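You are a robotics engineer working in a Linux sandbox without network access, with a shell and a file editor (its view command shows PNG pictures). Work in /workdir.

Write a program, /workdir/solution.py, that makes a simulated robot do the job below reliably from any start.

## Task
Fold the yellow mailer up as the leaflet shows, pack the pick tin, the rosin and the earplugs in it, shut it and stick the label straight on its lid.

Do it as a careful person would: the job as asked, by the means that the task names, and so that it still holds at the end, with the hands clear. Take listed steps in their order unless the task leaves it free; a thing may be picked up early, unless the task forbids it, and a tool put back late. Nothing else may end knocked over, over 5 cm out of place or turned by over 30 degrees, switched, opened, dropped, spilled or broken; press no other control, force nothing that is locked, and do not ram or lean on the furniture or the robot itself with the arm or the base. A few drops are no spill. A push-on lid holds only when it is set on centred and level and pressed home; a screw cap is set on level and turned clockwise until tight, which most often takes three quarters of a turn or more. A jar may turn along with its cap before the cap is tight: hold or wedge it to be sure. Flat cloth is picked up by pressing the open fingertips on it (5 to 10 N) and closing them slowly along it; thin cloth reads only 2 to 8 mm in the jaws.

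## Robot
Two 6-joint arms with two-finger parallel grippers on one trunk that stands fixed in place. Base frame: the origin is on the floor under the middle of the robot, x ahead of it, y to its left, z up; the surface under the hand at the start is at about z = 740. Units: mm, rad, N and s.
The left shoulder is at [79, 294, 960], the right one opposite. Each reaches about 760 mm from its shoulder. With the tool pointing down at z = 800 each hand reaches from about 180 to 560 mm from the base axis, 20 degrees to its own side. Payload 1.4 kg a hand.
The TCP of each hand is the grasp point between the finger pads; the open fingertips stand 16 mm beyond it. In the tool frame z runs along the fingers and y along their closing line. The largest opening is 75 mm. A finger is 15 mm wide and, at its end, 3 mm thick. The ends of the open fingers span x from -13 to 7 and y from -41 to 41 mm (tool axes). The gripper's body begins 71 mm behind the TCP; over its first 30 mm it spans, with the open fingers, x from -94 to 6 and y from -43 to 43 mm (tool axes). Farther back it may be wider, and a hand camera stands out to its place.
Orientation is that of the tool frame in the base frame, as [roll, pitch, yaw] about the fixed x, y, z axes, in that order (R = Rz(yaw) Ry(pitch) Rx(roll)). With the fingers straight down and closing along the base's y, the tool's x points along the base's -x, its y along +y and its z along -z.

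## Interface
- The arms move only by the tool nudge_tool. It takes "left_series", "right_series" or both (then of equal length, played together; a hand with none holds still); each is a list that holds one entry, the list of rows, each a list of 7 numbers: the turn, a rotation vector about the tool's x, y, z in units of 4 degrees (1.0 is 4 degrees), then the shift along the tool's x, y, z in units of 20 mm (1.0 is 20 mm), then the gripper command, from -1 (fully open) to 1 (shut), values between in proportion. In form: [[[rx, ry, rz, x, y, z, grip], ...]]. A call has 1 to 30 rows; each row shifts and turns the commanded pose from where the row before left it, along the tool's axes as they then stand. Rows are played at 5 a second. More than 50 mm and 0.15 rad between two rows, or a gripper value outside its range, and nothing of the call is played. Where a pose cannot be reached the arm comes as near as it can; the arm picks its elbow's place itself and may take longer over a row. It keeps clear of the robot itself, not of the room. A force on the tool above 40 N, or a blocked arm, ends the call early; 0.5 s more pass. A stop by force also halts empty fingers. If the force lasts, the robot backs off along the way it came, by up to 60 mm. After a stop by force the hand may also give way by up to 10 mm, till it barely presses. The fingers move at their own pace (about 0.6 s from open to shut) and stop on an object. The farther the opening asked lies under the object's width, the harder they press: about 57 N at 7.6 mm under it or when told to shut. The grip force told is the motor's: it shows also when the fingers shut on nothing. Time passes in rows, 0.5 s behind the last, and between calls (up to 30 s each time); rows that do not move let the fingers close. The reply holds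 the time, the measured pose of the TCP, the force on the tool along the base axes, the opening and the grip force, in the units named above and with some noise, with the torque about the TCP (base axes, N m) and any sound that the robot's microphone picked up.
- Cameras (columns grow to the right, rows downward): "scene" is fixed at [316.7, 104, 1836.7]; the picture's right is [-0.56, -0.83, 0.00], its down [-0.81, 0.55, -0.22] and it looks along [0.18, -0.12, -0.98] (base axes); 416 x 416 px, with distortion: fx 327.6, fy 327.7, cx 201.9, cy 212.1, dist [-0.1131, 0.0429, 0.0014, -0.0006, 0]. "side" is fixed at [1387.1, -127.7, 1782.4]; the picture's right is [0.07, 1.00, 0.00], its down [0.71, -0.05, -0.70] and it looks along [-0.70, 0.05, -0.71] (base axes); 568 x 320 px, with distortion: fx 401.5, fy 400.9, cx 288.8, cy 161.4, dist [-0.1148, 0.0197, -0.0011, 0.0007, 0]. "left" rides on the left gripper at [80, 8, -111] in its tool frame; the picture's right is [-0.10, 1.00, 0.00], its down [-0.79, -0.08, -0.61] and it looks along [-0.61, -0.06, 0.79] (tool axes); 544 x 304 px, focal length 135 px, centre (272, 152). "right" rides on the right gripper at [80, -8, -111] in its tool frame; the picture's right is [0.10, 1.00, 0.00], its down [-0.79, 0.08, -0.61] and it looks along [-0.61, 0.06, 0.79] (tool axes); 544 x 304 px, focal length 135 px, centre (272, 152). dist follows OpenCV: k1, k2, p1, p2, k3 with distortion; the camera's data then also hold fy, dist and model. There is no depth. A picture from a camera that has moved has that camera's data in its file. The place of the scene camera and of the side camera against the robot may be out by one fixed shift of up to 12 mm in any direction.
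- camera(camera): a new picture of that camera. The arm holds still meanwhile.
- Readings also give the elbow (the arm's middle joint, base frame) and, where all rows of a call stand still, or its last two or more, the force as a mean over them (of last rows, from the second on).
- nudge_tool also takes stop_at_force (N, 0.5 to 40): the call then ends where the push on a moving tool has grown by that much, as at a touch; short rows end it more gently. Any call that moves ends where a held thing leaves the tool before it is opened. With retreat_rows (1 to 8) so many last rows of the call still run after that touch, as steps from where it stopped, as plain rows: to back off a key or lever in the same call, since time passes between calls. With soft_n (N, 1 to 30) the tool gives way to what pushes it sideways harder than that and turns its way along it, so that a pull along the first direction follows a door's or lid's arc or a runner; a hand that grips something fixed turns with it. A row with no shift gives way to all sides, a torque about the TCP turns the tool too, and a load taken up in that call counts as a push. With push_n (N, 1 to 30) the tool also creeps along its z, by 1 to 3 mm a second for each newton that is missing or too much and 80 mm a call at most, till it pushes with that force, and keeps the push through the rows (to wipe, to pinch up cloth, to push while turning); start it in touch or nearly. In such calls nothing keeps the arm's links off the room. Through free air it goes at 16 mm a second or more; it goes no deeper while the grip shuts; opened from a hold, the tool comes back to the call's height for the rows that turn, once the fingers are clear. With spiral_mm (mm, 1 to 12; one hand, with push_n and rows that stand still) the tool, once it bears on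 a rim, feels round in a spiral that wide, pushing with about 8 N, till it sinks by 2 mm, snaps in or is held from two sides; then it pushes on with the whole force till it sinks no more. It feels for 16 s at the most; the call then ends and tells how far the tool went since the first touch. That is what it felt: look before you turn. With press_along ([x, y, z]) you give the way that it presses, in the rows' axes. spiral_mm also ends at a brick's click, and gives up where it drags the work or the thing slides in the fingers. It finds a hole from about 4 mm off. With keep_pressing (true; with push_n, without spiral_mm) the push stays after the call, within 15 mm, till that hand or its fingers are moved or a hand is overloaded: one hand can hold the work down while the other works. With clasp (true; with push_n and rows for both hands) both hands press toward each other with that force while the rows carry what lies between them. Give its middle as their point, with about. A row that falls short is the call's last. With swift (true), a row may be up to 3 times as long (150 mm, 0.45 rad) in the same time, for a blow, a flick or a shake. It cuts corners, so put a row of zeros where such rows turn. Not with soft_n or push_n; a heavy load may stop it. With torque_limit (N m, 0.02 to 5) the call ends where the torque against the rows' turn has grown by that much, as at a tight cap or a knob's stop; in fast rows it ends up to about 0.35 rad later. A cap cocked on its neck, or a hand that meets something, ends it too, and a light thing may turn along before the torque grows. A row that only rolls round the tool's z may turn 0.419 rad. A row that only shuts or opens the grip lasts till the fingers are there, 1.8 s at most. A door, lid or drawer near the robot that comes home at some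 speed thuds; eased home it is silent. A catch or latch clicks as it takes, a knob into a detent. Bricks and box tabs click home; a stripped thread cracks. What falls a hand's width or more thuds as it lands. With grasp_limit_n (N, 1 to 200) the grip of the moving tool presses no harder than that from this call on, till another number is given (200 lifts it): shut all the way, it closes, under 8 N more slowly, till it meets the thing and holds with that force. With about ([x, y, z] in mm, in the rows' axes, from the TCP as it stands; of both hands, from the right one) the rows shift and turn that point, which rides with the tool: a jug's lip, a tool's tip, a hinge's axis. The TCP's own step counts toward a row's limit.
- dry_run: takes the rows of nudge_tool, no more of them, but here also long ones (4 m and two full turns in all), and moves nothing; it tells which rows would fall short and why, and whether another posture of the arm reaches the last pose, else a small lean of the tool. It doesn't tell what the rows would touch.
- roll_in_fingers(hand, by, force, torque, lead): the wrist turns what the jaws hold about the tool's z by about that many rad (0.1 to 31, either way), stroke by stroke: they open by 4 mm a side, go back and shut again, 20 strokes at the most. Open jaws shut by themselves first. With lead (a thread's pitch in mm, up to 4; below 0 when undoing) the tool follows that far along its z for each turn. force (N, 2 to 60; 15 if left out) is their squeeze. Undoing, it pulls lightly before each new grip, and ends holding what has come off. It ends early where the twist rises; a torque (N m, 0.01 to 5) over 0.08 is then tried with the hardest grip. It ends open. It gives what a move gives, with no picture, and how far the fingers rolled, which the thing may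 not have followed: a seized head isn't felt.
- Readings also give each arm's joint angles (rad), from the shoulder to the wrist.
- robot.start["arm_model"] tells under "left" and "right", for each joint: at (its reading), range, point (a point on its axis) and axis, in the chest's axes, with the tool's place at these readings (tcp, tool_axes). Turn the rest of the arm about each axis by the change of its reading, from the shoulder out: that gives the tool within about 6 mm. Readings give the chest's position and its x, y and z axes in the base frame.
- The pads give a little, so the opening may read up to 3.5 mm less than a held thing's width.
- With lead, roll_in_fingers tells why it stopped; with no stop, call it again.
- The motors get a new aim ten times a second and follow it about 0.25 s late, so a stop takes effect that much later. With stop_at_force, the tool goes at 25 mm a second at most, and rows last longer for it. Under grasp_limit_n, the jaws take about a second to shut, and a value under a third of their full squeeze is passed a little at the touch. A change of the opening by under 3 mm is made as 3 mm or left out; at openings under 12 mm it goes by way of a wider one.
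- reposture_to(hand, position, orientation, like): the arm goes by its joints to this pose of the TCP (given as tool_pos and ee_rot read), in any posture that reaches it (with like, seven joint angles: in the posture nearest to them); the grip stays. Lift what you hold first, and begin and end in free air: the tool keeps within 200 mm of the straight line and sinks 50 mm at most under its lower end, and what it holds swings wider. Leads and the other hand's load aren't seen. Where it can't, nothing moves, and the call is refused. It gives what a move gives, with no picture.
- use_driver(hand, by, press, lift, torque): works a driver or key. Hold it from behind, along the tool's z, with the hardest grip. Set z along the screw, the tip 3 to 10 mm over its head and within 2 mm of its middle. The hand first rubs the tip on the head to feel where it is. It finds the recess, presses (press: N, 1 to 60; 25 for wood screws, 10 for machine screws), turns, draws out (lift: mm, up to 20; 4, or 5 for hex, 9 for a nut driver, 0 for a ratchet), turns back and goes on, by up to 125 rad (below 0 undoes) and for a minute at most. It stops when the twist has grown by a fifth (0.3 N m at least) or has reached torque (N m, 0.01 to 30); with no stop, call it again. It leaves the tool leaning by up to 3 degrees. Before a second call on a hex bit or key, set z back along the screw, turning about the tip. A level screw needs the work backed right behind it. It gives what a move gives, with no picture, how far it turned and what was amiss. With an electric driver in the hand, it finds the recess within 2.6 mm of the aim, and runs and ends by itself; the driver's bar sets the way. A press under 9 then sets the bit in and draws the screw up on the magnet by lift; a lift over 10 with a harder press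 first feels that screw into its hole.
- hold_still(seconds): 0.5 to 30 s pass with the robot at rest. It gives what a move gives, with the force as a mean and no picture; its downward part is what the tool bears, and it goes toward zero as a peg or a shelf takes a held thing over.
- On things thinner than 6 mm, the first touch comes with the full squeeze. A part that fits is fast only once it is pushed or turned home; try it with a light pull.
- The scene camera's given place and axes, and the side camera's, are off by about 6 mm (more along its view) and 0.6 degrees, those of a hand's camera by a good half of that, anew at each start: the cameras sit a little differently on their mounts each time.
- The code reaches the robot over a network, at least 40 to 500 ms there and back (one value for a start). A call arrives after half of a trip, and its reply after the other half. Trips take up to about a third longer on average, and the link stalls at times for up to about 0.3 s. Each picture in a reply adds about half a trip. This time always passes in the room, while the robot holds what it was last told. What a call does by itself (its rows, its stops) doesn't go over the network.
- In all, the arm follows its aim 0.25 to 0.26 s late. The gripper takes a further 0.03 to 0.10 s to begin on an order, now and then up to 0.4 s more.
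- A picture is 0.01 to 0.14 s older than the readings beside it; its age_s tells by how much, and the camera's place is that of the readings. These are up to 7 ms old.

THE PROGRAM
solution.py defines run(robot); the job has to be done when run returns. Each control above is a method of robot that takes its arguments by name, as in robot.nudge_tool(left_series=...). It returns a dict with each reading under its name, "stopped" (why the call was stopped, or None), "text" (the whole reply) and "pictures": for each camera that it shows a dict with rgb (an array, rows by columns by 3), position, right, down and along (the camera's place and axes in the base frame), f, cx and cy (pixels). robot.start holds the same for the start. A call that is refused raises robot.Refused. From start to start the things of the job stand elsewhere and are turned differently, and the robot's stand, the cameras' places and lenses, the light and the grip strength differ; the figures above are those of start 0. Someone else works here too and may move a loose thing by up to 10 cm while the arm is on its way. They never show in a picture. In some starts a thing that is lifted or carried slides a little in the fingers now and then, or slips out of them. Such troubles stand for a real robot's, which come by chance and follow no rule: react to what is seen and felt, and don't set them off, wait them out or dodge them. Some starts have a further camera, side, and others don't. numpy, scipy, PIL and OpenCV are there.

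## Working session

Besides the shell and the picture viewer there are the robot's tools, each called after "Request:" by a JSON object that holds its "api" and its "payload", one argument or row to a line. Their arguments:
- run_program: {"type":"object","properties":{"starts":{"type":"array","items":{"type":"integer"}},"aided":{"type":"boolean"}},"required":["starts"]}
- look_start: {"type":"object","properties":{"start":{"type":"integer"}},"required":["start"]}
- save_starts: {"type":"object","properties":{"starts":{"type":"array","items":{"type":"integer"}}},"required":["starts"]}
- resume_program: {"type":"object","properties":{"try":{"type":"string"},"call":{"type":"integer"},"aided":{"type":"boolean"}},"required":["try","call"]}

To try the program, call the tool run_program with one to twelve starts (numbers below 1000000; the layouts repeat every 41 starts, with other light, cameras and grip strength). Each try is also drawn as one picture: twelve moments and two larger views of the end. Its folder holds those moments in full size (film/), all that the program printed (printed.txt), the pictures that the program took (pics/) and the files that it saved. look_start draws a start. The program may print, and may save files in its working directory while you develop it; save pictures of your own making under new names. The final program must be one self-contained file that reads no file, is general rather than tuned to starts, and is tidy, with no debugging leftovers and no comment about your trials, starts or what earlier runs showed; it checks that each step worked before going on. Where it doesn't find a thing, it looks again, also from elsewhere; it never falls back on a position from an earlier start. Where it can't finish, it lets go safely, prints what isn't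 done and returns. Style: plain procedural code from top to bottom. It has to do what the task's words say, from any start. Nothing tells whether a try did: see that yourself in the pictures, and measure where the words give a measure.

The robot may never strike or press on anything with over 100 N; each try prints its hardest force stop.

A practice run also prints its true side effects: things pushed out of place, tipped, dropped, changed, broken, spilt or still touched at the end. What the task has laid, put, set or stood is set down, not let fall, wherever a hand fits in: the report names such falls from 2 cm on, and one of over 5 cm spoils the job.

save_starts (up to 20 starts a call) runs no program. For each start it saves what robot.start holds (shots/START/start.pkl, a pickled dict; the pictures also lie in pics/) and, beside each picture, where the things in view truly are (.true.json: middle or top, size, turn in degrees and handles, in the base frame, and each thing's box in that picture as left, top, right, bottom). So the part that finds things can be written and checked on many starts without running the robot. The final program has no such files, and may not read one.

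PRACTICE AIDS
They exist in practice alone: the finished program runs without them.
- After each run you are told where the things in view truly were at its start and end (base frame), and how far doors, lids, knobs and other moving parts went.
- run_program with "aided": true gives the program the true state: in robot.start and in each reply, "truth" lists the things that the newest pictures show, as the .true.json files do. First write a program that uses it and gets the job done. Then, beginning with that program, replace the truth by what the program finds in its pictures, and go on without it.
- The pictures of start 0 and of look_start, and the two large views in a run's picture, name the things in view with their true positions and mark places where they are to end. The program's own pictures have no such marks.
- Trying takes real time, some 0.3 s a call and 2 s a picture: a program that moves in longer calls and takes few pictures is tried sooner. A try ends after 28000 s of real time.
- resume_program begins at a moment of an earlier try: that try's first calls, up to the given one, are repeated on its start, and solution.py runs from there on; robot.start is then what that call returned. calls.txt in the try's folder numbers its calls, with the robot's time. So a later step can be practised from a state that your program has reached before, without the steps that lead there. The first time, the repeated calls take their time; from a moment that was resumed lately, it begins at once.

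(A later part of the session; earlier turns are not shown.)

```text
truly, at the start (base frame, mm): yellow mailer middle [366.0, 29.0, 741.0], turned -123.0 degrees; pick tin middle [256.0, 348.0, 748.0], turned -77.0 degrees; yellow mailer inside top [369.0, 27.0, 743.0], turned -123.0 degrees; rosin middle [508.0, 395.0, 748.0], turned 146.0 degrees; earplugs middle [356.0, 322.0, 748.0], turned -69.0 degrees; label middle [378.0, -368.0, 815.0], turned -75.0 degrees; yellow mailer right outer wall middle [289.0, -88.0, 741.0], turned to -0.0 degrees (shut 90.0, open 0.0); yellow mailer right front ear middle [218.0, -24.0, 741.0], turned to -0.0 degrees (shut 90.0, open 0.0); yellow mailer right wall top middle [267.0, -122.0, 741.0], turned to 0.0 degrees (shut 90.0, open 0.0); yellow mailer front wall middle [286.0, 82.0, 741.0], turned to 0.0 degrees (shut 90.0, open 0.0); yellow mailer right inner wall middle [245.0, -155.0, 741.0], turned to 0.0 degrees (shut 90.0, open 0.0); yellow mailer right back ear middle [376.0, -128.0, 741.0], turned to 0.0 degrees (shut 90.0, open 0.0); yellow mailer back wall middle [446.0, -23.0, 741.0], turned to -0.0 degrees (shut 90.0, open 0.0); yellow mailer left front ear middle [356.0, 187.0, 741.0], turned to -0.0 degrees (shut 90.0, open 0.0); yellow mailer right lid wing middle [459.0, -175.0, 741.0], turned to 0.0 degrees (shut 90.0, open 0.0); yellow mailer left wall top middle [465.0, 181.0, 741.0], turned to 0.0 degrees (shut 90.0, open 0.0)
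truly, at the end (base frame, mm): yellow mailer middle [381.0, -15.0, 741.0], turned -66.0 degrees; pick tin middle [404.0, -43.0, 751.0], turned 24.0 degrees; yellow mailer inside top [385.0, -13.0, 743.0], turned -66.0 degrees; rosin middle [373.0, 17.0, 751.0], turned -157.0 degrees; earplugs middle [405.0, -32.0, 768.0], turned 23.0 degrees; label middle [396.0, -38.0, 816.0], turned -66.0 degrees; yellow mailer left wall top middle [340.0, 77.0, 816.0], turned to 87.1 degrees (shut 90.0, open 0.0); yellow mailer right wall top middle [422.0, -106.0, 816.0], turned to 86.3 degrees (shut 90.0, open 0.0); yellow mailer left back ear middle [369.0, 89.0, 777.0], turned to 89.5 degrees (shut 90.0, open 0.0); yellow mailer right front ear middle [392.0, -120.0, 777.0], turned to 89.5 degrees (shut 90.0, open 0.0); yellow mailer left outer wall middle [339.0, 80.0, 779.0], turned to 89.6 degrees (shut 90.0, open 0.0); yellow mailer left lid wing middle [345.0, 69.0, 786.0], turned to 91.0 degrees (shut 90.0, open 0.0); yellow mailer left inner wall middle [342.0, 73.0, 779.0], turned to 92.3 degrees (shut 90.0, open 0.0); yellow mailer right outer wall middle [423.0, -109.0, 779.0], turned to 89.6 degrees (shut 90.0, open 0.0); yellow mailer right lid wing middle [420.0, -97.0, 786.0], turned to 92.0 degrees (shut 90.0, open 0.0); yellow mailer right inner wall middle [421.0, -103.0, 779.0], turned to 93.2 degrees (shut 90.0, open 0.0)
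truly, parts that move: yellow mailer right outer wall turns from 90 (shut) to 0 (open) degrees: -0 at the start, -0.4 to 90.4 on the way, 89.6 at the end; yellow mailer right front ear turns from 90 (shut) to 0 (open) degrees: -0 at the start, -23.1 to 143.8 on the way, 89.5 at the end; yellow mailer right wall top turns from 90 (shut) to 0 (open) degrees: 0 at the start, -0.6 to 86.7 on the way, 86.3 at the end; yellow mailer front wall turns from 90 (shut) to 0 (open) degrees: 0 at the start, -0.2 to 141.3 on the way, 89.4 at the end; yellow mailer right inner wall turns from 90 (shut) to 0 (open) degrees: 0 at the start, 0 to 138.6 on the way, 93.2 at the end; yellow mailer right back ear turns from 90 (shut) to 0 (open) degrees: 0 at the start, -1.1 to 150.5 on the way, 89.5 at the end; yellow mailer back wall turns from 90 (shut) to 0 (open) degrees: -0 at the start, -0.5 to 141.3 on the way, 90.9 at the end; yellow mailer left front ear turns from 90 (shut) to 0 (open) degrees: -0 at the start, -1.2 to 150.8 on the way, 89.5 at the end

start 152: the program ran to its end; ended at 1553 s after 763 calls; force stops 0; side effects: none; picture: runs/100_start152/film.png
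truly, at the start (base frame, mm): yellow mailer middle [435.0, -36.0, 741.0], turned -58.0 degrees; pick tin middle [360.0, 282.0, 748.0], turned -84.0 degrees; yellow mailer inside top [438.0, -34.0, 743.0], turned -58.0 degrees; rosin middle [583.0, 354.0, 748.0], turned 171.0 degrees; earplugs middle [489.0, 252.0, 748.0], turned -54.0 degrees; label middle [440.0, -427.0, 815.0], turned -94.0 degrees; yellow mailer left inner wall middle [316.0, 150.0, 741.0], turned to 0.0 degrees (shut 90.0, open 0.0); yellow mailer left wall top middle [338.0, 116.0, 741.0], turned to 0.0 degrees (shut 90.0, open 0.0); yellow mailer left outer wall middle [359.0, 82.0, 741.0], turned to -0.0 degrees (shut 90.0, open 0.0); yellow mailer left back ear middle [447.0, 121.0, 741.0], turned to 0.0 degrees (shut 90.0, open 0.0); yellow mailer left front ear middle [287.0, 20.0, 741.0], turned to -0.0 degrees (shut 90.0, open 0.0); yellow mailer left lid wing middle [531.0, 167.0, 741.0], turned to 0.0 degrees (shut 90.0, open 0.0); label feeder middle [478.0, -430.0, 777.0], turned -94.0 degrees; yellow mailer back wall middle [516.0, 15.0, 741.0], turned to -0.0 degrees (shut 90.0, open 0.0); yellow mailer front wall middle [354.0, -88.0, 741.0], turned to 0.0 degrees (shut 90.0, open 0.0); yellow mailer lid middle [596.0, 66.0, 741.0], turned to -0.0 degrees (shut 90.0, open 0.0)
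truly, at the end (base frame, mm): yellow mailer middle [370.0, -24.0, 741.0], turned -71.0 degrees; pick tin middle [388.0, -48.0, 751.0], turned 18.0 degrees; yellow mailer inside top [374.0, -23.0, 743.0], turned -71.0 degrees; rosin middle [364.0, 8.0, 751.0], turned -163.0 degrees; earplugs middle [390.0, -39.0, 768.0], turned 18.0 degrees; label middle [380.0, -43.0, 815.0], turned -71.0 degrees; yellow mailer right wall top middle [403.0, -119.0, 816.0], turned to 81.4 degrees (shut 90.0, open 0.0); yellow mailer left wall top middle [337.0, 71.0, 816.0], turned to 86.7 degrees (shut 90.0, open 0.0); yellow mailer left back ear middle [368.0, 81.0, 777.0], turned to 89.5 degrees (shut 90.0, open 0.0); yellow mailer right outer wall middle [404.0, -122.0, 779.0], turned to 89.7 degrees (shut 90.0, open 0.0); yellow mailer left outer wall middle [336.0, 74.0, 779.0], turned to 89.6 degrees (shut 90.0, open 0.0); yellow mailer left lid wing middle [342.0, 63.0, 786.0], turned to 90.5 degrees (shut 90.0, open 0.0); yellow mailer right lid wing middle [402.0, -110.0, 786.0], turned to 89.7 degrees (shut 90.0, open 0.0); yellow mailer right inner wall middle [402.0, -115.0, 780.0], turned to 97.9 degrees (shut 90.0, open 0.0); yellow mailer left inner wall middle [339.0, 67.0, 779.0], turned to 92.7 degrees (shut 90.0, open 0.0); yellow mailer left front ear middle [306.0, 60.0, 777.0], turned to 89.5 degrees (shut 90.0, open 0.0)
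truly, parts that move: yellow mailer left inner wall turns from 90 (shut) to 0 (open) degrees: 0 at the start, 0 to 132.8 on the way, 92.7 at the end; yellow mailer left wall top turns from 90 (shut) to 0 (open) degrees: 0 at the start, -2.7 to 89.5 on the way, 86.7 at the end; yellow mailer left outer wall turns from 90 (shut) to 0 (open) degrees: -0 at the start, -0 to 91.2 on the way, 89.6 at the end; yellow mailer left back ear turns from 90 (shut) to 0 (open) degrees: 0 at the start, -12.3 to 145.5 on the way, 89.5 at the end; yellow mailer left front ear turns from 90 (shut) to 0 (open) degrees: -0 at the start, -1.2 to 143.5 on the way, 89.5 at the end; yellow mailer left lid wing turns from 90 (shut) to 0 (open) degrees: 0 at the start, -28.5 to 151.9 on the way, 90.5 at the end; yellow mailer back wall turns from 90 (shut) to 0 (open) degrees: -0 at the start, -0 to 142 on the way, 90.9 at the end; yellow mailer front wall turns from 90 (shut) to 0 (open) degrees: 0 at the start, 0 to 141.9 on the way, 89.4 at the end

start 153: the program ran to its end; ended at 1625 s after 710 calls; force stops 0; side effects: none; picture: runs/100_start153/film.png
truly, at the start (base frame, mm): yellow mailer middle [381.0, 3.0, 741.0], turned -114.0 degrees; pick tin middle [319.0, 281.0, 748.0], turned -91.0 degrees; yellow mailer inside top [385.0, 1.0, 743.0], turned -114.0 degrees; rosin middle [517.0, 338.0, 748.0], turned 151.0 degrees; earplugs middle [411.0, 356.0, 748.0], turned -78.0 degrees; label middle [389.0, -394.0, 815.0], turned -94.0 degrees; label feeder middle [427.0, -396.0, 777.0], turned -94.0 degrees; yellow mailer left front ear middle [345.0, 156.0, 741.0], turned to -0.0 degrees (shut 90.0, open 0.0); yellow mailer right inner wall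 middle [293.0, -200.0, 741.0], turned to 0.0 degrees (shut 90.0, open 0.0); yellow mailer left wall top middle [453.0, 168.0, 741.0], turned to 0.0 degrees (shut 90.0, open 0.0); yellow mailer left inner wall middle [469.0, 205.0, 741.0], turned to 0.0 degrees (shut 90.0, open 0.0); yellow mailer left outer wall middle [437.0, 131.0, 741.0], turned to -0.0 degrees (shut 90.0, open 0.0); yellow mailer right wall top middle [309.0, -163.0, 741.0], turned to 0.0 degrees (shut 90.0, open 0.0); yellow mailer front wall middle [293.0, 41.0, 741.0], turned to 0.0 degrees (shut 90.0, open 0.0); yellow mailer right outer wall middle [325.0, -126.0, 741.0], turned to -0.0 degrees (shut 90.0, open 0.0); yellow mailer right back ear middle [418.0, -151.0, 741.0], turned to 0.0 degrees (shut 90.0, open 0.0)
truly, at the end (base frame, mm): yellow mailer middle [379.0, -30.0, 741.0], turned -66.0 degrees; pick tin middle [398.0, -50.0, 751.0], turned 23.0 degrees; yellow mailer inside top [383.0, -29.0, 743.0], turned -66.0 degrees; rosin middle [376.0, 11.0, 751.0], turned -157.0 degrees; earplugs middle [405.0, -40.0, 768.0], turned 23.0 degrees; label middle [392.0, -45.0, 815.0], turned -67.0 degrees; yellow mailer right wall top middle [419.0, -122.0, 816.0], turned to 81.2 degrees (shut 90.0, open 0.0); yellow mailer left wall top middle [339.0, 62.0, 816.0], turned to 86.4 degrees (shut 90.0, open 0.0); yellow mailer left back ear middle [369.0, 74.0, 777.0], turned to 89.5 degrees (shut 90.0, open 0.0); yellow mailer right outer wall middle [421.0, -125.0, 779.0], turned to 89.7 degrees (shut 90.0, open 0.0); yellow mailer right lid wing middle [418.0, -114.0, 786.0], turned to 89.9 degrees (shut 90.0, open 0.0); yellow mailer left outer wall middle [338.0, 65.0, 779.0], turned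 to 89.6 degrees (shut 90.0, open 0.0); yellow mailer right inner wall middle [418.0, -119.0, 780.0], turned to 98.2 degrees (shut 90.0, open 0.0); yellow mailer left lid wing middle [344.0, 55.0, 786.0], turned to 90.2 degrees (shut 90.0, open 0.0); yellow mailer left inner wall middle [341.0, 58.0, 779.0], turned to 93.0 degrees (shut 90.0, open 0.0); yellow mailer right back ear middle [449.0, -109.0, 777.0], turned to 89.5 degrees (shut 90.0, open 0.0)
truly, parts that move: yellow mailer left front ear turns from 90 (shut) to 0 (open) degrees: -0 at the start, -1.2 to 141.7 on the way, 89.5 at the end; yellow mailer right inner wall turns from 90 (shut) to 0 (open) degrees: 0 at the start, -0.1 to 138.7 on the way, 98.2 at the end; yellow mailer left wall top turns from 90 (shut) to 0 (open) degrees: 0 at the start, -2.7 to 89.5 on the way, 86.4 at the end; yellow mailer left inner wall turns from 90 (shut) to 0 (open) degrees: 0 at the start, 0 to 132.9 on the way, 93 at the end; yellow mailer left outer wall turns from 90 (shut) to 0 (open) degrees: -0 at the start, -0 to 91.4 on the way, 89.6 at the end; yellow mailer right wall top turns from 90 (shut) to 0 (open) degrees: 0 at the start, -2.7 to 81.4 on the way, 81.2 at the end; yellow mailer front wall turns from 90 (shut) to 0 (open) degrees: 0 at the start, 0 to 141.3 on the way, 89.4 at the end; yellow mailer right outer wall turns from 90 (shut) to 0 (open) degrees: -0 at the start, -2.3 to 90.4 on the way, 89.7 at the end

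start 155: the program ran to its end; ended at 1575 s after 762 calls; force stops 0; side effects: none; picture: runs/100_start155/film.png
truly, at the start (base frame, mm): yellow mailer middle [342.0, -82.0, 741.0], turned -62.0 degrees; pick tin middle [216.0, 249.0, 748.0], turned -85.0 degrees; yellow mailer inside top [346.0, -80.0, 743.0], turned -62.0 degrees; rosin middle [444.0, 221.0, 748.0], turned -106.0 degrees; earplugs middle [340.0, 195.0, 748.0], turned -91.0 degrees; label middle [314.0, -480.0, 815.0], turned -79.0 degrees; yellow mailer front wall middle [258.0, -127.0, 741.0], turned to 0.0 degrees (shut 90.0, open 0.0); yellow mailer left inner wall middle [238.0, 112.0, 741.0], turned to 0.0 degrees (shut 90.0, open 0.0); yellow mailer left wall top middle [257.0, 77.0, 741.0], turned to 0.0 degrees (shut 90.0, open 0.0); yellow mailer left back ear middle [366.0, 74.0, 741.0], turned to 0.0 degrees (shut 90.0, open 0.0); yellow mailer left outer wall middle [276.0, 42.0, 741.0], turned to -0.0 degrees (shut 90.0, open 0.0); yellow mailer right front ear middle [318.0, -238.0, 741.0], turned to -0.0 degrees (shut 90.0, open 0.0); yellow mailer right outer wall middle [408.0, -206.0, 741.0], turned to -0.0 degrees (shut 90.0, open 0.0); yellow mailer left lid wing middle [453.0, 113.0, 741.0], turned to 0.0 degrees (shut 90.0, open 0.0); yellow mailer back wall middle [427.0, -37.0, 741.0], turned to -0.0 degrees (shut 90.0, open 0.0); yellow mailer left front ear middle [199.0, -15.0, 741.0], turned to -0.0 degrees (shut 90.0, open 0.0)
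truly, at the end (base frame, mm): yellow mailer middle [375.0, -32.0, 741.0], turned -66.0 degrees; pick tin middle [392.0, -55.0, 751.0], turned 22.0 degrees; yellow mailer inside top [379.0, -30.0, 743.0], turned -66.0 degrees; rosin middle [368.0, 5.0, 751.0], turned -157.0 degrees; earplugs middle [393.0, -46.0, 768.0], turned -158.0 degrees; label middle [383.0, -54.0, 816.0], turned -67.0 degrees; yellow mailer right wall top middle [415.0, -124.0, 816.0], turned to 83.6 degrees (shut 90.0, open 0.0); yellow mailer left wall top middle [335.0, 60.0, 816.0], turned to 79.7 degrees (shut 90.0, open 0.0); yellow mailer right front ear middle [385.0, -137.0, 777.0], turned to 89.5 degrees (shut 90.0, open 0.0); yellow mailer left back ear middle [364.0, 73.0, 777.0], turned to 89.5 degrees (shut 90.0, open 0.0); yellow mailer right outer wall middle [417.0, -127.0, 779.0], turned to 89.7 degrees (shut 90.0, open 0.0); yellow mailer right lid wing middle [413.0, -115.0, 787.0], turned to 92.3 degrees (shut 90.0, open 0.0); yellow mailer right inner wall middle [414.0, -120.0, 780.0], turned to 95.8 degrees (shut 90.0, open 0.0); yellow mailer left outer wall middle [333.0, 63.0, 779.0], turned to 89.7 degrees (shut 90.0, open 0.0); yellow mailer left lid wing middle [340.0, 52.0, 787.0], turned to 92.0 degrees (shut 90.0, open 0.0); yellow mailer left inner wall middle [336.0, 56.0, 780.0], turned to 99.7 degrees (shut 90.0, open 0.0)
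truly, parts that move: yellow mailer front wall turns from 90 (shut) to 0 (open) degrees: 0 at the start, 0 to 143.6 on the way, 89.4 at the end; yellow mailer left inner wall turns from 90 (shut) to 0 (open) degrees: 0 at the start, 0 to 131.8 on the way, 99.7 at the end; yellow mailer left wall top turns from 90 (shut) to 0 (open) degrees: 0 at the start, -2.7 to 81.1 on the way, 79.7 at the end; yellow mailer left back ear turns from 90 (shut) to 0 (open) degrees: 0 at the start, -12.3 to 148.3 on the way, 89.5 at the end; yellow mailer left outer wall turns from 90 (shut) to 0 (open) degrees: -0 at the start, -0.1 to 91 on the way, 89.7 at the end; yellow mailer right front ear turns from 90 (shut) to 0 (open) degrees: -0 at the start, -23.7 to 147.7 on the way, 89.5 at the end; yellow mailer right outer wall turns from 90 (shut) to 0 (open) degrees: -0 at the start, -0 to 90.4 on the way, 89.7 at the end; yellow mailer left lid wing turns from 90 (shut) to 0 (open) degrees: 0 at the start, -28.5 to 154.6 on the way, 92 at the end
```

```bash
cd /workdir; cp final.py v/final_100.py; cp -r src v/src_100; cat runs/100_start144/printed.txt; tail -60 runs/100_start144/calls.txt | cut -c1-170; ls runs/100_start144/pics | tail -40; cat src/38_observe.py; cat src/60_lid.py
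```

```text
Stopped: folding the left wing. Not done: shut box, label box.
665 1345.7 s nudge_tool
666 1347.7 s nudge_tool
667 1349.6 s nudge_tool
668 1350.6 s nudge_tool
669 1353.3 s nudge_tool
670 1354.5 s nudge_tool
671 1355.9 s nudge_tool
672 1360.0 s nudge_tool
673 1370.7 s hold_still
674 1373.6 s nudge_tool
675 1374.6 s nudge_tool
676 1375.8 s nudge_tool
677 1377.4 s nudge_tool
678 1380.4 s nudge_tool
679 1384.7 s nudge_tool
680 1384.8 s camera
681 1385.0 s camera
682 1390.2 s nudge_tool
683 1391.5 s nudge_tool
684 1392.6 s nudge_tool
685 1394.6 s nudge_tool
686 1396.7 s nudge_tool
687 1397.7 s nudge_tool
688 1400.4 s nudge_tool
689 1401.7 s nudge_tool
690 1402.7 s nudge_tool
691 1404.1 s nudge_tool
692 1408.2 s nudge_tool
693 1418.8 s hold_still
694 1421.7 s nudge_tool
695 1422.8 s nudge_tool
696 1424.0 s nudge_tool
697 1425.5 s nudge_tool
698 1428.5 s nudge_tool
699 1432.8 s nudge_tool
700 1432.9 s camera
701 1433.3 s camera
702 1439.2 s nudge_tool
703 1440.6 s nudge_tool
704 1441.7 s nudge_tool
705 1442.7 s nudge_tool
706 1443.7 s nudge_tool
707 1445.8 s nudge_tool
708 1447.8 s nudge_tool
709 1448.9 s nudge_tool
710 1451.8 s nudge_tool
711 1453.1 s nudge_tool
712 1454.5 s nudge_tool
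713 1458.6 s nudge_tool
714 1469.2 s hold_still
715 1472.1 s nudge_tool
716 1473.1 s nudge_tool
717 1474.4 s nudge_tool
718 1475.8 s nudge_tool
719 1478.9 s nudge_tool
720 1482.9 s nudge_tool
721 1483.1 s camera
722 1483.3 s camera
723 1485.8 s nudge_tool
724 1487.1 s nudge_tool
633_left.json
633_left.png
635_left.json
635_left.png
652_left.json
652_left.png
653_right.json
653_right.png
655_left.json
655_left.png
659_left.json
659_left.png
675_left.json
675_left.png
676_right.json
676_right.png
678_left.json
678_left.png
683_left.json
683_left.png
697_left.json
697_left.png
698_right.json
698_right.png
720_left.json
720_left.png
721_right.json
721_right.png
742_left.json
742_left.png
743_right.json
743_right.png
762_left.json
762_left.png
763_right.json
763_right.png
784_left.json
784_left.png
785_right.json
785_right.png


# ---------------------------------------------------------------- looking at the work

LOOKOUTS = (0, 215, 160, -10, 20), (-60, 240, 190, -25, 5), (20, 260, 200, -15, 10)   # x, y, z, yaw, tilt

# Places to look down from; together they cover the table on either side of the mailer.
ITEM_SEARCH = [(380, 290), (260, 320), (520, 300), (400, 430), (400, 170), (280, 170), (560, 160)]
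LABEL_SEARCH = [(380, -420), (380, -300), (330, -520), (480, -450)]


def lookout(hand, number=0):
    x, y, z, *angles = LOOKOUTS[number]
    point = vec(np.clip(S.mailer['x'], 345, 430) + x, S.mailer['y'] + SIDE[hand] * y, TABLE + z)
    return Way(point, hand_tool(hand, *angles))


def loose_creases():
    """The creases that have been bent and that no latched side wall holds."""
    held = ('front', 'back', *S.latched) if S.latched else ()
    return [name for name in CREASES if S.mailer[name] > 10 and name.split()[0] not in held and 'rim' not in name]


def observe(*changed):
    """Look at the mailer with both hands; changed names the creases that may be far from what is expected.
    As long as the views do not bear out what is made of them, look from elsewhere too."""
    S.views, best = [], (0, None)
    for number in range(len(LOOKOUTS)):
        for hand in HANDS:
            attempt('looking', lambda: travel(hand, lookout(hand, number), None if S.arm[hand].load else OPEN, rest=1))
        S.views += [snap(hand) for hand in HANDS]
        snap('scene')
        mailer = track(S.views, S.mailer, list(dict.fromkeys([*changed, *loose_creases() * (number > 0)])))
        best = max(best, (agreement(S.views, mailer), mailer), key=lambda pair: pair[0])
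        if best[0] > 0.6:
            break
    if best[0] < 0.4:
        raise GiveUp('the mailer is not to be seen as it should be')
    S.mailer = best[1]


def glance(hand, *changed):
    """Follow the mailer with one picture from a hand that waits beside it."""
    views = [snap(hand)]
    mailer = track(views, S.mailer, changed)
    if agreement(views, mailer) > 0.5:
        S.mailer.update({name: mailer[name] for name in ('x', 'y', 'yaw', *changed)})


def seek(name, places, floor=TABLE):
    """Find a thing, looking down from one of these places after the other and then from right above it."""
    def look_down(x, y, within):
        above = np.clip(x, 230, 520)
        rot = hand_tool(hand, 0, np.clip((above - 400) / 6, -15, 20))
        ways = [Way(vec(above, y + SIDE[hand] * aside, floor), rot, tip=TIP + (15, 0, 110))
                for aside in range(0, 161, 40)]
        view = look(hand, first_roomy(hand, ways))
        return find_label(view) if name == 'label' else find_item(view, name, vec(x, y, floor), within)

    hand = 'right' if name == 'label' else 'left'
    for place in places:
        with contextlib.suppress(Mishap):
            box, exact = look_down(*place, 220)
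            if box and (not exact or np.hypot(*(box.middle[:2] - place)) > 50):
                box, exact = look_down(*box.middle[:2], 60)
            if exact:
                return box
    raise GiveUp(f'no view shows the {name}')


def seek_item(name):
    known = [S.things.pop(name).middle[:2]] if name in S.things else []
    S.things[name] = seek(name, known + ITEM_SEARCH)
    return S.things[name]


def seek_label():
    known = [S.label.middle[:2]] if hasattr(S, 'label') else []
    S.label = seek('label', known + LABEL_SEARCH, TABLE + LABEL_HEIGHT)
    middle = S.label.middle + rot_z(S.label.yaw) @ (38, 0, -LABEL_HEIGHT / 2)
    S.things.update(feeder=Box(middle, S.label.yaw, FEEDER), label=S.label)


# ---------------------------------------------------------------- the lid

def tuck_grip(hand, lid, tuck, down=0, askew=22, spin=0):
    rot, shift = unfold({**S.mailer, 'lid': lid, 'tuck': tuck})['tuck']
    return Way(shift + rot @ (295, SIDE[hand] * 62, 0),
               rot @ rot_z(-SIDE[hand] * askew) @ hand_tool(hand, 0, 0, -90, spin), -down * UP)


def fold_wing(hand):
    """One hand steadies the lid by its tuck flap while the other bends a wing in."""
    def behind(angle, force=0):
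        point, _, normal = on_arc(wing, 183, SIDE[hand] * 139, angle)
        rot = facing(hand, *(vec(-3, 6, -56) + vec(18, 15, -4) * np.clip(angle / 145, 0, 1)))
        return Way(point - 6 * normal, rot, force * normal)

    wing, other = hand + ' wing', OTHER[hand]
    grip = tuck_grip(other, S.mailer['lid'], S.mailer['tuck'])
    pinch(other, grip, 45)
    move(other, raised(grip, 0, down=4), rest=1)
    run_up = np.interp(S.mailer[wing], (-15, 0, 60), (22, 36, 26))
    bend_over(hand, wing, behind, 148 if S.mailer[wing] < 60 else 154, run_up)
    move(other, grip, rest=1)
    set_jaws(other, 30, rest=2)
    move(other, backed_off(grip, 60), step=15)


def lid_tool(slant):
    return rot_z(S.mailer['yaw']) @ rot_y(-slant) @ hand_tool('left', -90, 48)


def astride_lid(lid, tuck, slant, jaws, down=4, off=CARD / 2):
    """Jaws round the fold between lid and tuck flap, the near fingertip on the flap."""
    point = on_panel('tuck', 294, 5, -off, {**S.mailer, 'lid': lid, 'tuck': tuck})
    return Way(point, lid_tool(slant), along(0.25 * down * (slant < 8), 0, -down), TIP + (5, -jaws / 2, 0), jaws)


def far_on_lid(lid, slant, jaws, down=3):
    """The far fingertip on the lid."""
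    point = on_panel('lid', 203, 5, -CARD / 2, {**S.mailer, 'lid': lid})
    return Way(point, lid_tool(slant), -down * UP, TIP + (5, jaws / 2, 0), jaws)


def leave_lid(why):
    """Open the jaws and lift them off the lid, which springs back."""
    take_over('left')
    set_jaws('left', OPEN)
    S.mailer.update(lid=28, tuck=55)
    move('left', raised(where('left'), 100), step=8)
    raise Mishap(why)


def check_tuck(least):
    """See where the lid is, and from the near fingertip how far the flap is folded."""
    glance('right', 'lid')
    rot, shift = unfold(S.mailer)['lid']
    outward, _, inward = (where('left', TIP + (5, -opening('left') / 2, 0)).point - shift) @ rot - (248.3, 0, 0)
    S.mailer['tuck'] = np.degrees(np.arctan2(inward, outward)) + 2
    if S.mailer['tuck'] < min(least, 162 - S.mailer['lid']) or np.hypot(inward, outward) < 20:
        leave_lid('the tuck flap has slipped')


def hand_tuck_over(lid):
    """The right hand bends the tuck flap down, and the left one takes it over."""
    def grip(lid, tuck, down=4):
        return tuck_grip('right', lid, tuck, down, 12, 180)._replace(force=along(0.2 * down, 0, -down))

    start = S.mailer['lid'], S.mailer['tuck']
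    pinch('right', grip(*start, 0), 45 if start[1] < 30 else 32)
    follow('right', [grip(*angles) for angles in between(start, (lid, 95), parts=6)] + [grip(lid, 95)] * 2, along(1, 0))
    S.mailer.update(lid=lid, tuck=92)
    glance('left')
    travel('left', astride_lid(lid, 92, 0, OPEN, 0, off=35), OPEN, rest=1)
    move('left', astride_lid(lid, 92, 0, OPEN, 0, off=10), step=6, rest=1)
    settle('left', 3)
    move('left', astride_lid(lid, 92, 0, OPEN, 3), astride_lid(lid, 92, 0, 55), step=4, rest=2)
    snap('left')
    move('right', grip(lid, 92, 0), jaws=22, rest=3)
    move('right', backed_off(grip(lid, 92, 0), 60), step=12)
    travel('right', lookout('right'), OPEN)


def fold_tuck():
    """Close the jaws until the flap is folded far enough to go into the box, and no further: it has to
    spring out again to hold the lid. Gives the jaws' opening."""
    lid, extra = S.mailer['lid'], 0
    for tuck, jaws in ((95, 55), (101, 55), (107, 50), (110, 48), (114, 46), (116, 44)):
        extra = follow('left', [astride_lid(lid, tuck, 0, jaws, 5)], along(1, 0), extra)
        if tuck > 105:
            S.mailer['tuck'] = 116
            check_tuck(tuck - 12)
            if S.mailer['tuck'] > 116:
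                break
    return jaws


def swing_lid(upright, jaws):
    """Take the lid down until the folded flap's edge is in the box."""
    move('left', *[astride_lid(lid, 116, slant, jaws, down) for lid, slant, down in
                   between((S.mailer['lid'], 0, 5), (upright + 58, 29, 2), parts=14)], step=10, rest=1)
    extra = 0
    for lids in ((63, 66, 66), (66, 68), (68, 70)):
        extra = follow('left', [astride_lid(upright + lid, 116, 34, jaws, 2) for lid in lids], UP, extra)
        S.mailer['lid'] = upright + 65
        check_tuck(105)
        if S.mailer['lid'] > upright + 56:
            return
    if S.mailer['lid'] < upright + 52:
        leave_lid('the lid does not go down')


def press_lid():
    hold('left', spot(-35, 0, TOP), facing('left', -75, 30), 14)
    wait(8)
    let_go('left')


def shut_lid():
    """Swing the lid with its folded flap into the box, let the flap spring out and press the lid down."""
    if S.mailer['lid'] > 70:
        return press_lid()
    if S.mailer['tuck'] > 20:
        observe('lid', 'tuck')
    upright = 90 - S.mailer['back']
    hand_tuck_over(np.clip(S.mailer['lid'], upright + 10, upright + 18))
    jaws = fold_tuck()
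    swing_lid(upright, jaws)
    move('left', *[far_on_lid(upright + lid, *values)
                   for lid, *values in between((66, 34, jaws), (68, 10, 55), (72, 5, 74))], step=10, rest=2)
    snap('right')
    move('left', *[far_on_lid(upright + lid, 5, 74) for lid in range(76, 91, 3)], far_on_lid(upright + 90, 5, 74, 12),
         step=10, rest=2)
    wait(8)
    move('left', far_on_lid(upright + 90, 5, 74, 0), far_on_lid(upright + 30, 5, 74, 0), step=15)
    S.mailer.update({'back': 89, 'front': 89, 'lid': 91, 'tuck': 96, 'left wing': 91, 'right wing': 91})
```

View /workdir/runs/100_start144/film.png

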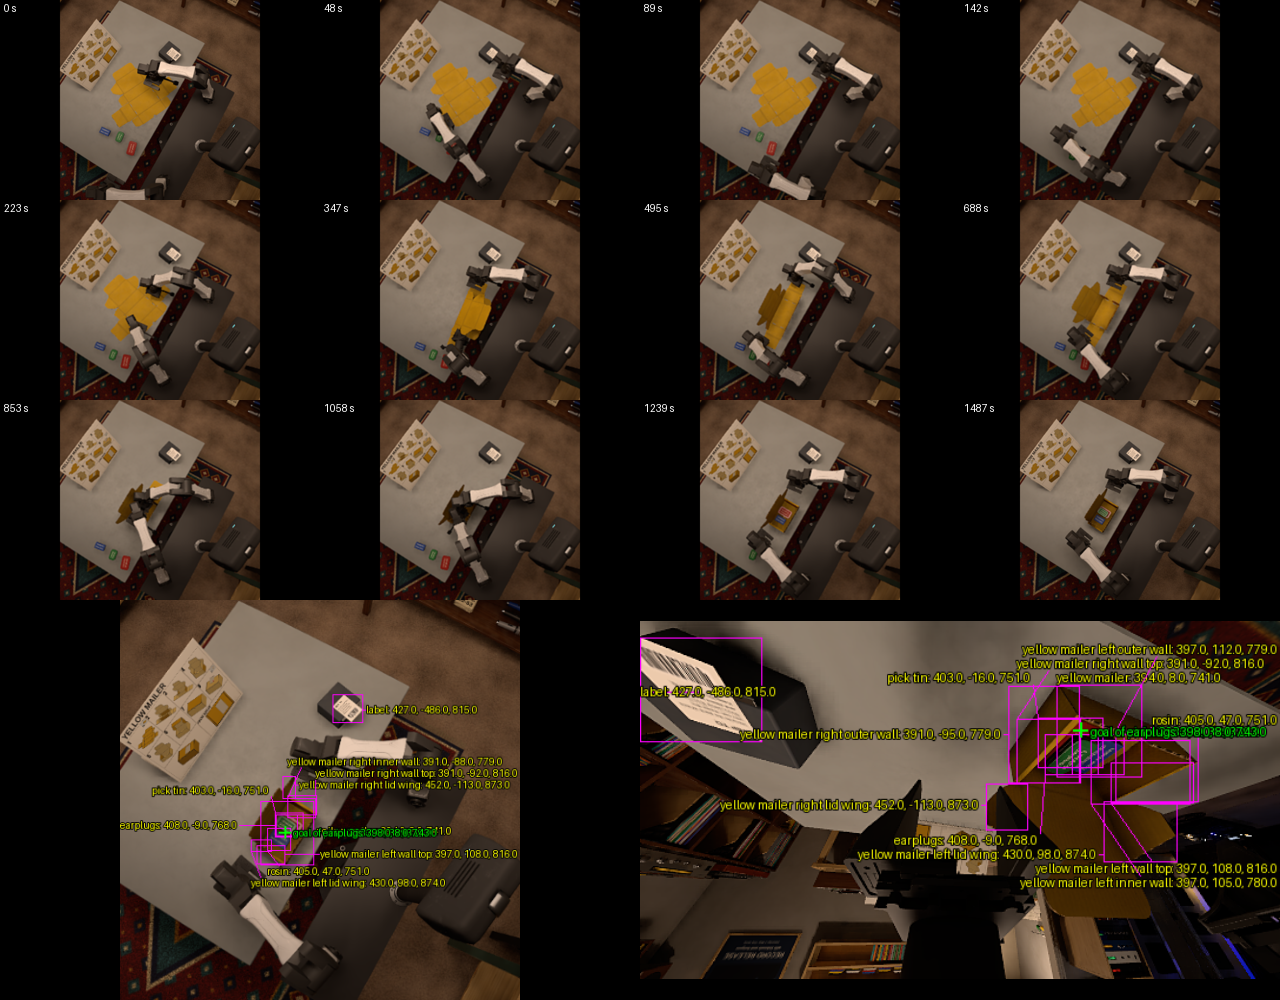

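```bash
cd /workdir; cat mont.py; cat src/20_vision.py | sed -n 1,300p
```

```text
"""mont.py run sel [t|m|v]: montage; sel = slice of the log or call numbers; overlay: truth, model before, vision"""
exec(open('/workdir/dev2.py').read())
def montage(sel,how='',cols=3,path='/workdir/v/m.png'):
    Ts=[]
    for e in sel:
        S.reading=e['reading']; S.arm=e['arm']; v=develop(e['cam'],e['pic']); im=(255*(e['pic']['rgb']/255)**.75).astype('u1').copy(); M=np.float32([[1,0,0],[0,1,0]])
        if e['cam'] in('side','scene'):
            m=e['mailer'] or dict(x=380,y=0); u=project(v,vec(m['x']+20,m['y'],800)); k=2.2*400/v.focus[0]*np.linalg.norm(v.place-(380,0,800))/1200
            M=np.float32([[k,0,272-k*u[0]],[0,k,152-k*u[1]]]); im=cv2.warpAffine(im,M,(544,304),flags=cv2.INTER_CUBIC)
        if how and e['mailer']:
            m=e['fit'] if how=='v' else true_mailer(e['truth'],e['off'],e['mailer']) if how=='t' else e['mailer']
            for u in outline_in(v,m)[2]@M[:,:2].T+M[:,2]:
                if 0<=u[0]<543 and 0<=u[1]<303: im[int(round(u[1])),int(round(u[0]))]=(0,0,255)
        cv2.putText(im,f"{e['n']} {e['cam']} {e['tag']}",(3,15),0,.5,(0,255,255)); Ts.append(im)
    n=cols if len(Ts)>4 or len(Ts)==3 else min(2,len(Ts))
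    while len(Ts)%n: Ts.append(Ts[0]*0)
    cv2.imwrite(path,np.vstack([np.hstack(Ts[i:i+n]) for i in range(0,len(Ts),n)])[...,::-1])
def load_log(run): return pickle.load(open(sorted(glob.glob(f'/workdir/runs/{run}*'))[0]+'/log.pkl','rb'))
if sys.argv[0].endswith('mont.py'):
    L=load_log(sys.argv[1]); a=sys.argv[2]
    montage(eval('L['+a+']') if ':' in a else [e for e in L if str(e['n']) in a.split(',')],(sys.argv+[''])[3])


# ---------------------------------------------------------------- the mailer
# Its frame: origin on the table under the middle of the bottom, x toward the lid, y to the left.

CARD = 3.0
DEPTH, WIDTH, HEIGHT = 59.0, 103.4, 74.0    # from the middle to the bottom's creases; height of a wall
TOP = HEIGHT + 1                            # of the shut lid

Panel = namedtuple('Panel', 'parent crease outward outline')


def mirrored(half):
    return half + [(x, -y) for x, y in reversed(half)]


def cut_blank():
    """The panels of the flat blank, each after the one that it hangs on."""
    panels = {
        'bottom': Panel(None, None, None, mirrored([(-DEPTH, WIDTH), (DEPTH, WIDTH)])),
        'front': Panel('bottom', (-DEPTH, 0), (-1, 0), mirrored([(-132.5, 11), (-132.5, 100), (-DEPTH, 100)])),
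        'back': Panel('bottom', (DEPTH, 0), (1, 0), mirrored([(DEPTH, 100), (132.7, 100)])),
        'lid': Panel('back', (132.7, 0), (1, 0), mirrored([(132.7, 92), (248.3, 92)])),
        'tuck': Panel('lid', (248.3, 0), (1, 0), mirrored([(248.3, 87), (296, 87), (310, 81), (315, 68)]))}
    ear = [(62, 100), (62, 151), (66, 155), (115, 155), (128.5, 131), (131, 100)]
    wing = [(137, 92), (139.5, 108), (149, 125), (165, 142), (184, 156), (219, 156), (241, 92)]
    for hand, side in SIDE.items():
        for name, parent, outline in (
                ('front ear', 'front', [(-x, y) for x, y in ear]), ('back ear', 'back', ear), ('wing', 'lid', wing),
                ('outer', 'bottom', [(-60, WIDTH), (-60, 177.4), (60, 177.4), (60, WIDTH)]),
                ('rim', hand + ' outer', [(-58, 177.4), (-58, 184.1), (58, 184.1), (58, 177.4)]),
                ('inner', hand + ' rim', [(-56, 184.1), (-53.5, 257), (53.5, 257), (56, 184.1)])):
            outline = [(x, side * y) for x, y in outline]
            panels[f'{hand} {name}'] = Panel(parent, (0, outline[0][1]), (0, side), outline)
    return panels


PANELS = cut_blank()
CREASES = list(PANELS)[1:]
SWINGS = {'inner': (0, 181), 'wing': (-24, 111), 'lid': (1, 92), 'tuck': (0, 151)}   # others swing from 0 to 110


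def flat_mailer(x, y, yaw):
    return {'x': x, 'y': y, 'yaw': yaw, **dict.fromkeys(CREASES, 0.0)}


def unfold(mailer):
    """For each panel, the turn and shift that take its place in the blank to its place in the room."""
    frames = {'bottom': (rot_z(mailer['yaw']), vec(mailer['x'], mailer['y'], TABLE + CARD / 2))}
    for name in CREASES:
        panel = PANELS[name]
        rot, shift = frames[panel.parent]
        bend = turn((panel.outward[1], -panel.outward[0], 0), np.radians(mailer[name]))
        pivot = vec(*panel.crease, 0)
        frames[name] = rot @ bend, shift + rot @ (pivot - bend @ pivot)
    return frames


def on_panel(name, x, y, z=0, mailer=None):
    """The place in the room of a point of the blank; z is its height over the card's middle."""
    rot, shift = unfold(mailer or S.mailer)[name]
    return shift + rot @ (x, y, z)


def edge_samples():
    """Points along the panels' edges: panel number, place in the blank, direction out of the panel."""
    numbers, points, normals = [], [], []
    for number, panel in enumerate(PANELS.values()):
        corners = np.array(panel.outline, float)
        for start, end in zip(corners, np.roll(corners, -1, axis=0)):
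            length = np.linalg.norm(end - start)
            normal = vec(end[1] - start[1], start[0] - end[0]) / length
            normal *= np.sign(normal @ (start - corners.mean(axis=0)))
            count = int(length / 6) if length > 12 and abs(start[0] + 132.5) + abs(length - 22) > 1 else 0
            for share in (np.arange(count) + 0.5) / max(count, 1):
                numbers.append(number)
                points.append([*(start + share * (end - start)), 0])
                normals.append([*normal, 0])
    return np.array(numbers), np.array(points), np.array(normals)


EDGE_PANEL, EDGE_POINT, EDGE_NORMAL = edge_samples()


def placed(mailer, numbers, points):
    rots, shifts = map(np.array, zip(*unfold(mailer).values()))
    return np.einsum('nij,nj->ni', rots[numbers], points) + shifts[numbers]


def card_hits(mailer, origin, targets):
    """For rays from origin through the targets, the share of the way at which each panel is met."""
    hits = np.full((len(PANELS), len(targets)), np.inf)
    for number, (name, (rot, shift)) in enumerate(unfold(mailer).items()):
        start, way = (origin - shift) @ rot, (targets - origin) @ rot
        share = -start[2] / np.where(np.abs(way[:, 2]) < 1e-9, 1e-9, way[:, 2])
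        corners = np.array(PANELS[name].outline, float)
        sides = np.roll(corners, -1, axis=0) - corners
        offsets = (start[:2] + share[:, None] * way[:, :2])[:, None] - corners
        cross = sides[:, 0] * offsets[..., 1] - sides[:, 1] * offsets[..., 0]
        inside = ((cross >= 0).all(axis=1) | (cross <= 0).all(axis=1)) & (share > 0)
        hits[number, inside] = share[inside]
    return hits


# ---------------------------------------------------------------- pictures

def develop(camera, picture):
    """A picture with its camera's data, maps of brightness and yellow, and votes for card (1) or against (-1)."""
    view = SimpleNamespace(camera=camera, rgb=picture['rgb'].astype(np.float32), lens=picture.get('dist'),
                           focus=vec(picture['f'], picture.get('fy', picture['f'])),
                           centre=vec(picture['cx'], picture['cy']))
    axes = np.array([picture['right'], picture['down'], picture['along']]).T
    view.place, view.axes = np.array(picture['position']), Rotation.from_matrix(axes).as_matrix()
    if camera in HANDS:
        tcp, rot = read_pose(camera)
        view.joints, view.seat = read_joints(camera), (rot.T @ (view.place - tcp), rot.T @ view.axes)
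        view.place, view.axes = camera_pose(view, S.arm[camera].offset, S.arm[camera].mount)
    red, green, blue = np.moveaxis(view.rgb, 2, 0)
    view.bright, view.chroma = (red + green) / 2, (red + green) / 2 - blue
    view.yellow = (view.chroma > 0.5 * view.bright + 5) & (green > 0.55 * red) & (green < 1.1 * red)
    red, green, blue = np.moveaxis(cv2.blur(view.rgb, (3, 3)), 2, 0)
    view.yellow |= ((blue < green * (0.25 + view.bright / 700) - 1)
                    & (green > np.maximum(7, 0.33 * red)) & (green < 1.1 * red))
    view.free = ~behind_arms(view) | view.yellow
    view.votes = np.where(view.yellow, 1, -1.0 * view.free * np.clip(view.bright / 60, 0.3, 1))
    return view


def behind_arms(view):
    """The pixels in which an arm may be."""
    mask = np.zeros(view.bright.shape, np.uint8)
    for hand in HANDS:
        centres, radii = balls_at(hand, read_joints(hand) + S.arm[hand].offset)
        for centre, radius in zip(centres[0], radii + 3):
            sight = centre - view.place
            if sight @ view.axes[:, 2] > radius + 10:
                across = radius * unit(np.cross(sight, view.axes[:, 1] + 0.01))
                ring = [centre + turn(unit(sight), angle) @ across for angle in np.arange(0, 6.2, 0.7)]
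                cv2.fillConvexPoly(mask, project(view, np.array(ring)).astype(np.int32), 1)
    return mask > 0


def camera_pose(view, offset, mount):
    tcp, rot, _ = forward(view.camera, view.joints + offset)
    return tcp + rot @ (view.seat[0] + mount[:3]), rot @ from_vector(mount[3:]) @ view.seat[1]


def snap(camera):
    return develop(camera, S.robot.camera(camera=camera)['pictures'][camera])


def project(view, points, pose=None):
    place, axes = pose or (view.place, view.axes)
    local = (points - place) @ axes
    flat = local[..., :2] / np.maximum(local[..., 2:], 1e-3)
    if view.lens is not None:
        square = np.minimum((flat ** 2).sum(axis=-1, keepdims=True), 1.5)
        flat = flat * (1 + view.lens[0] * square + view.lens[1] * square ** 2)
    return (flat * view.focus + view.centre).clip(-5000, 5000)


def sample(image, pixels):
    return map_coordinates(image, [pixels[..., 1], pixels[..., 0]], output=np.float32, order=1, cval=np.nan)


def peak(strength, steps, reach):
    """For each line of samples, where its strongest edge lies, and how strong it is."""
    best = (strength / (1 + (steps / reach) ** 2)).argmax(axis=1)
    weight = strength ** 2 * (np.abs(np.arange(len(steps)) - best[:, None]) <= 2)
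    return (weight * steps).sum(axis=1) / (weight.sum(axis=1) + 1e-9), strength[np.arange(len(best)), best]


def least_squares(residual, start, spread, scale, rounds=4):
    """Robust fit of parameters that are known to lie near zero by about spread; also gives their doubt."""
    values = start
    for _ in range(rounds):
        miss = residual(values)
        slope = np.array([residual(values + step) - miss for step in np.diag(spread * 1e-3)]).T * 1e3
        weight = 1 / (1 + (miss / scale) ** 2) / scale ** 2
        normal = slope.T @ (slope * weight[:, None]) + np.eye(len(values))
        values = values - spread * np.linalg.solve(normal, slope.T @ (weight * miss) + values / spread)
    return values, spread * np.sqrt(np.diag(np.linalg.inv(normal)))


def outline_in(view, mailer, pose=None):
    """The mailer's visible edge points: their numbers, places in the blank, pixels, outward directions
    in the picture, and whether more card lies behind them."""
    place, axes = pose or (view.place, view.axes)
    middle = placed(mailer, EDGE_PANEL, EDGE_POINT)
    out, up = (placed(mailer, EDGE_PANEL, EDGE_POINT + way) - middle for way in (EDGE_NORMAL, UP))
    lengthwise = np.cross(out, up)
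    across = unit(np.cross(lengthwise, middle - place))
    across *= np.sign((across * out).sum(axis=1))[:, None]
    lift = np.sign(((place - middle) * up).sum(axis=1))[:, None] * CARD / 2
    points = middle + up * lift
    pixels = project(view, points, pose)
    tangent = unit(project(view, points + lengthwise, pose) - pixels)
    normal = project(view, points + across, pose) - pixels
    normal = unit(normal - tangent * (normal * tangent).sum(axis=1)[:, None])
    distance = np.linalg.norm(points - place, axis=1)
    hidden = (card_hits(mailer, place, points) < 1 - 6 / distance).any(axis=0)
    beyond = card_hits(mailer, place, points + across * (2 + distance[:, None] / 100))
    rots, shifts = (np.array(part)[beyond.argmin(axis=0)] for part in zip(*unfold(mailer).values()))
    backed = np.isfinite(beyond.min(axis=0))
    joined = backed & (np.abs(((points - shifts) * rots[:, :, 2]).sum(axis=1)) < 10)
    keep = ~hidden & ~joined & ((points - place) @ axes[:, 2] > 20) & (sample(view.free, pixels) > 0.5)
    return EDGE_PANEL[keep], (EDGE_POINT + UP * lift)[keep], pixels[keep], normal[keep], backed[keep]


def match_outline(view, mailer, reach, pose=None):
    """Find the mailer's edges within reach pixels of where they are expected: the silhouette by the end of
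    the yellow and, from near by, edges in front of more card by the change of shade."""
    numbers, points, pixels, normals, backed = outline_in(view, mailer, pose)
    steps = np.arange(-reach - 2, reach + 3.1, 0.5)
    lines = pixels[:, None] + normals[:, None] * steps[:, None]
    chroma, bright = sample(view.chroma, lines), sample(view.bright, lines)
    yellow = sample(view.yellow, lines) > 0.5
    border = yellow[:, :-10] & ~yellow[:, 10:] & (sample(view.free, lines) > 0.5)[:, 7:-3]
    fall = np.nan_to_num(chroma[:, 3:-7] - chroma[:, 5:-5]).clip(0)
    shade = np.nan_to_num(np.abs(bright[:, 3:-7] - bright[:, 5:-5])) * (reach < 5)
    shift, strength = peak(np.where(backed[:, None], shade * (yellow[:, :-10] & yellow[:, 10:]), fall * border),
                           steps[4:-6], reach)
    good = strength > 8
    return numbers[good], points[good], (pixels + normals * shift[:, None])[good], normals[good]


def fit_camera(view, mailer):
    """Where the camera must be for its picture to show this mailer; None if it does not."""
    def moved(change):
        return view.place + change[:3], from_vector(change[3:]) @ view.axes

    def residual(change):
        return ((project(view, points, moved(change)) - pixels) * normals).sum(axis=1)

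    change = np.zeros(6)
    for reach in (20, 12, 7, 4, 2.5):
        numbers, points, pixels, normals = match_outline(view, mailer, reach, moved(change))
        if len(points) < 50:
            return None
        points = placed(mailer, numbers, points)
        change, _ = least_squares(residual, change, vec(30, 30, 30, 0.1, 0.1, 0.1), reach / 4)
    return moved(change) if np.median(np.abs(residual(change))) < 0.6 else None


def top_view(view, image, height, step):
    """An image laid out on the plane at this height: rows along x from 0, columns along y from -700."""
    x, y = np.meshgrid(np.arange(0, 900, step), np.arange(-700, 700, step), indexing='ij')
    return sample(image, project(view, np.dstack([x, y, np.full(x.shape, height)])))


def best_place(votes, step, outlines, yaws, border):
    """Where in a top view a shape has most votes for it and most against in the border around it.
    outlines gives its polygons for a yaw. Gives the score, up to 1, and x, y and yaw."""
    best = (-1, 0, 0, 0)
    for yaw in yaws:
        polygons = outlines(yaw)
        half = int((max(np.abs(polygon).max() for polygon in polygons) + border) / step) + 2
        shape = np.zeros((2 * half + 1, 2 * half + 1), np.float32)
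        for polygon in polygons:
            cv2.fillPoly(shape, [np.round(polygon[:, 1::-1] / step + half).astype(np.int32)], 1)
        pattern = 2 * shape - cv2.dilate(shape, np.ones((2 * border // step + 1,) * 2))
        padded = cv2.copyMakeBorder(votes.astype(np.float32), half, half, half, half, cv2.BORDER_CONSTANT)
        _, score, _, (column, row) = cv2.minMaxLoc(cv2.matchTemplate(padded, pattern, cv2.TM_CCORR))
        best = max(best, (score / np.abs(pattern).sum(), row * step, column * step - 700, yaw))
    return best


def find_blank(views):
    """The rough place of the flat blank, and how well it fits there."""
    def outlines(yaw):
        return [np.array(panel.outline) @ rot_z(yaw)[:2, :2].T for panel in PANELS.values()]

    votes = sum(np.nan_to_num(top_view(view, view.votes, TABLE, 5)) for view in views)
    score, *place = best_place(np.sign(votes), 5, outlines, range(-180, 180, 3), 25)
    return score, flat_mailer(*place)


def fit_arms(views, mailer):
    """Find the joints' zero errors and the cameras' seats from views of the flat blank.
    Gives the blank's place and the share of the views that agree."""
    def residual(values):
        shift, misses = vec(*values[24:26], 0), []
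        for view, (place, axes) in seen:
            own = values[:12] if view.camera == 'left' else values[12:24]
            model, model_axes = camera_pose(view, own[:6], own[6:])
            place, axes = middle + shift + rot_z(values[26]) @ (place - middle), rot_z(values[26]) @ axes
            misses += [place - model + 170 * (axes - model_axes)[:, 2], 250 * to_vector(axes @ model_axes.T)]
        return np.concatenate(misses)

    middle = vec(mailer['x'], mailer['y'], 0)
    seen = [(view, pose) for view in views if (pose := fit_camera(view, mailer))]
    if min(sum(view.camera == hand for view, _ in seen) for hand in HANDS) < 4:
        return mailer, 0
    own = [0.02, 0.015, 0.015, 0.03, 0.03, 0.03, 2, 2, 2, 0.007, 0.007, 0.007]
    values, spread = np.zeros(27), vec(*own, *own, 30, 30, 5)
    for scale in (20, 5, 1.5):
        values, _ = least_squares(residual, values, spread, scale, rounds=2)
    for hand, own in zip(HANDS, (values[:12], values[12:24])):
        S.arm[hand].goal = S.arm[hand].goal + own[:6] - S.arm[hand].offset
        S.arm[hand].offset, S.arm[hand].mount = own[:6], own[6:]
```

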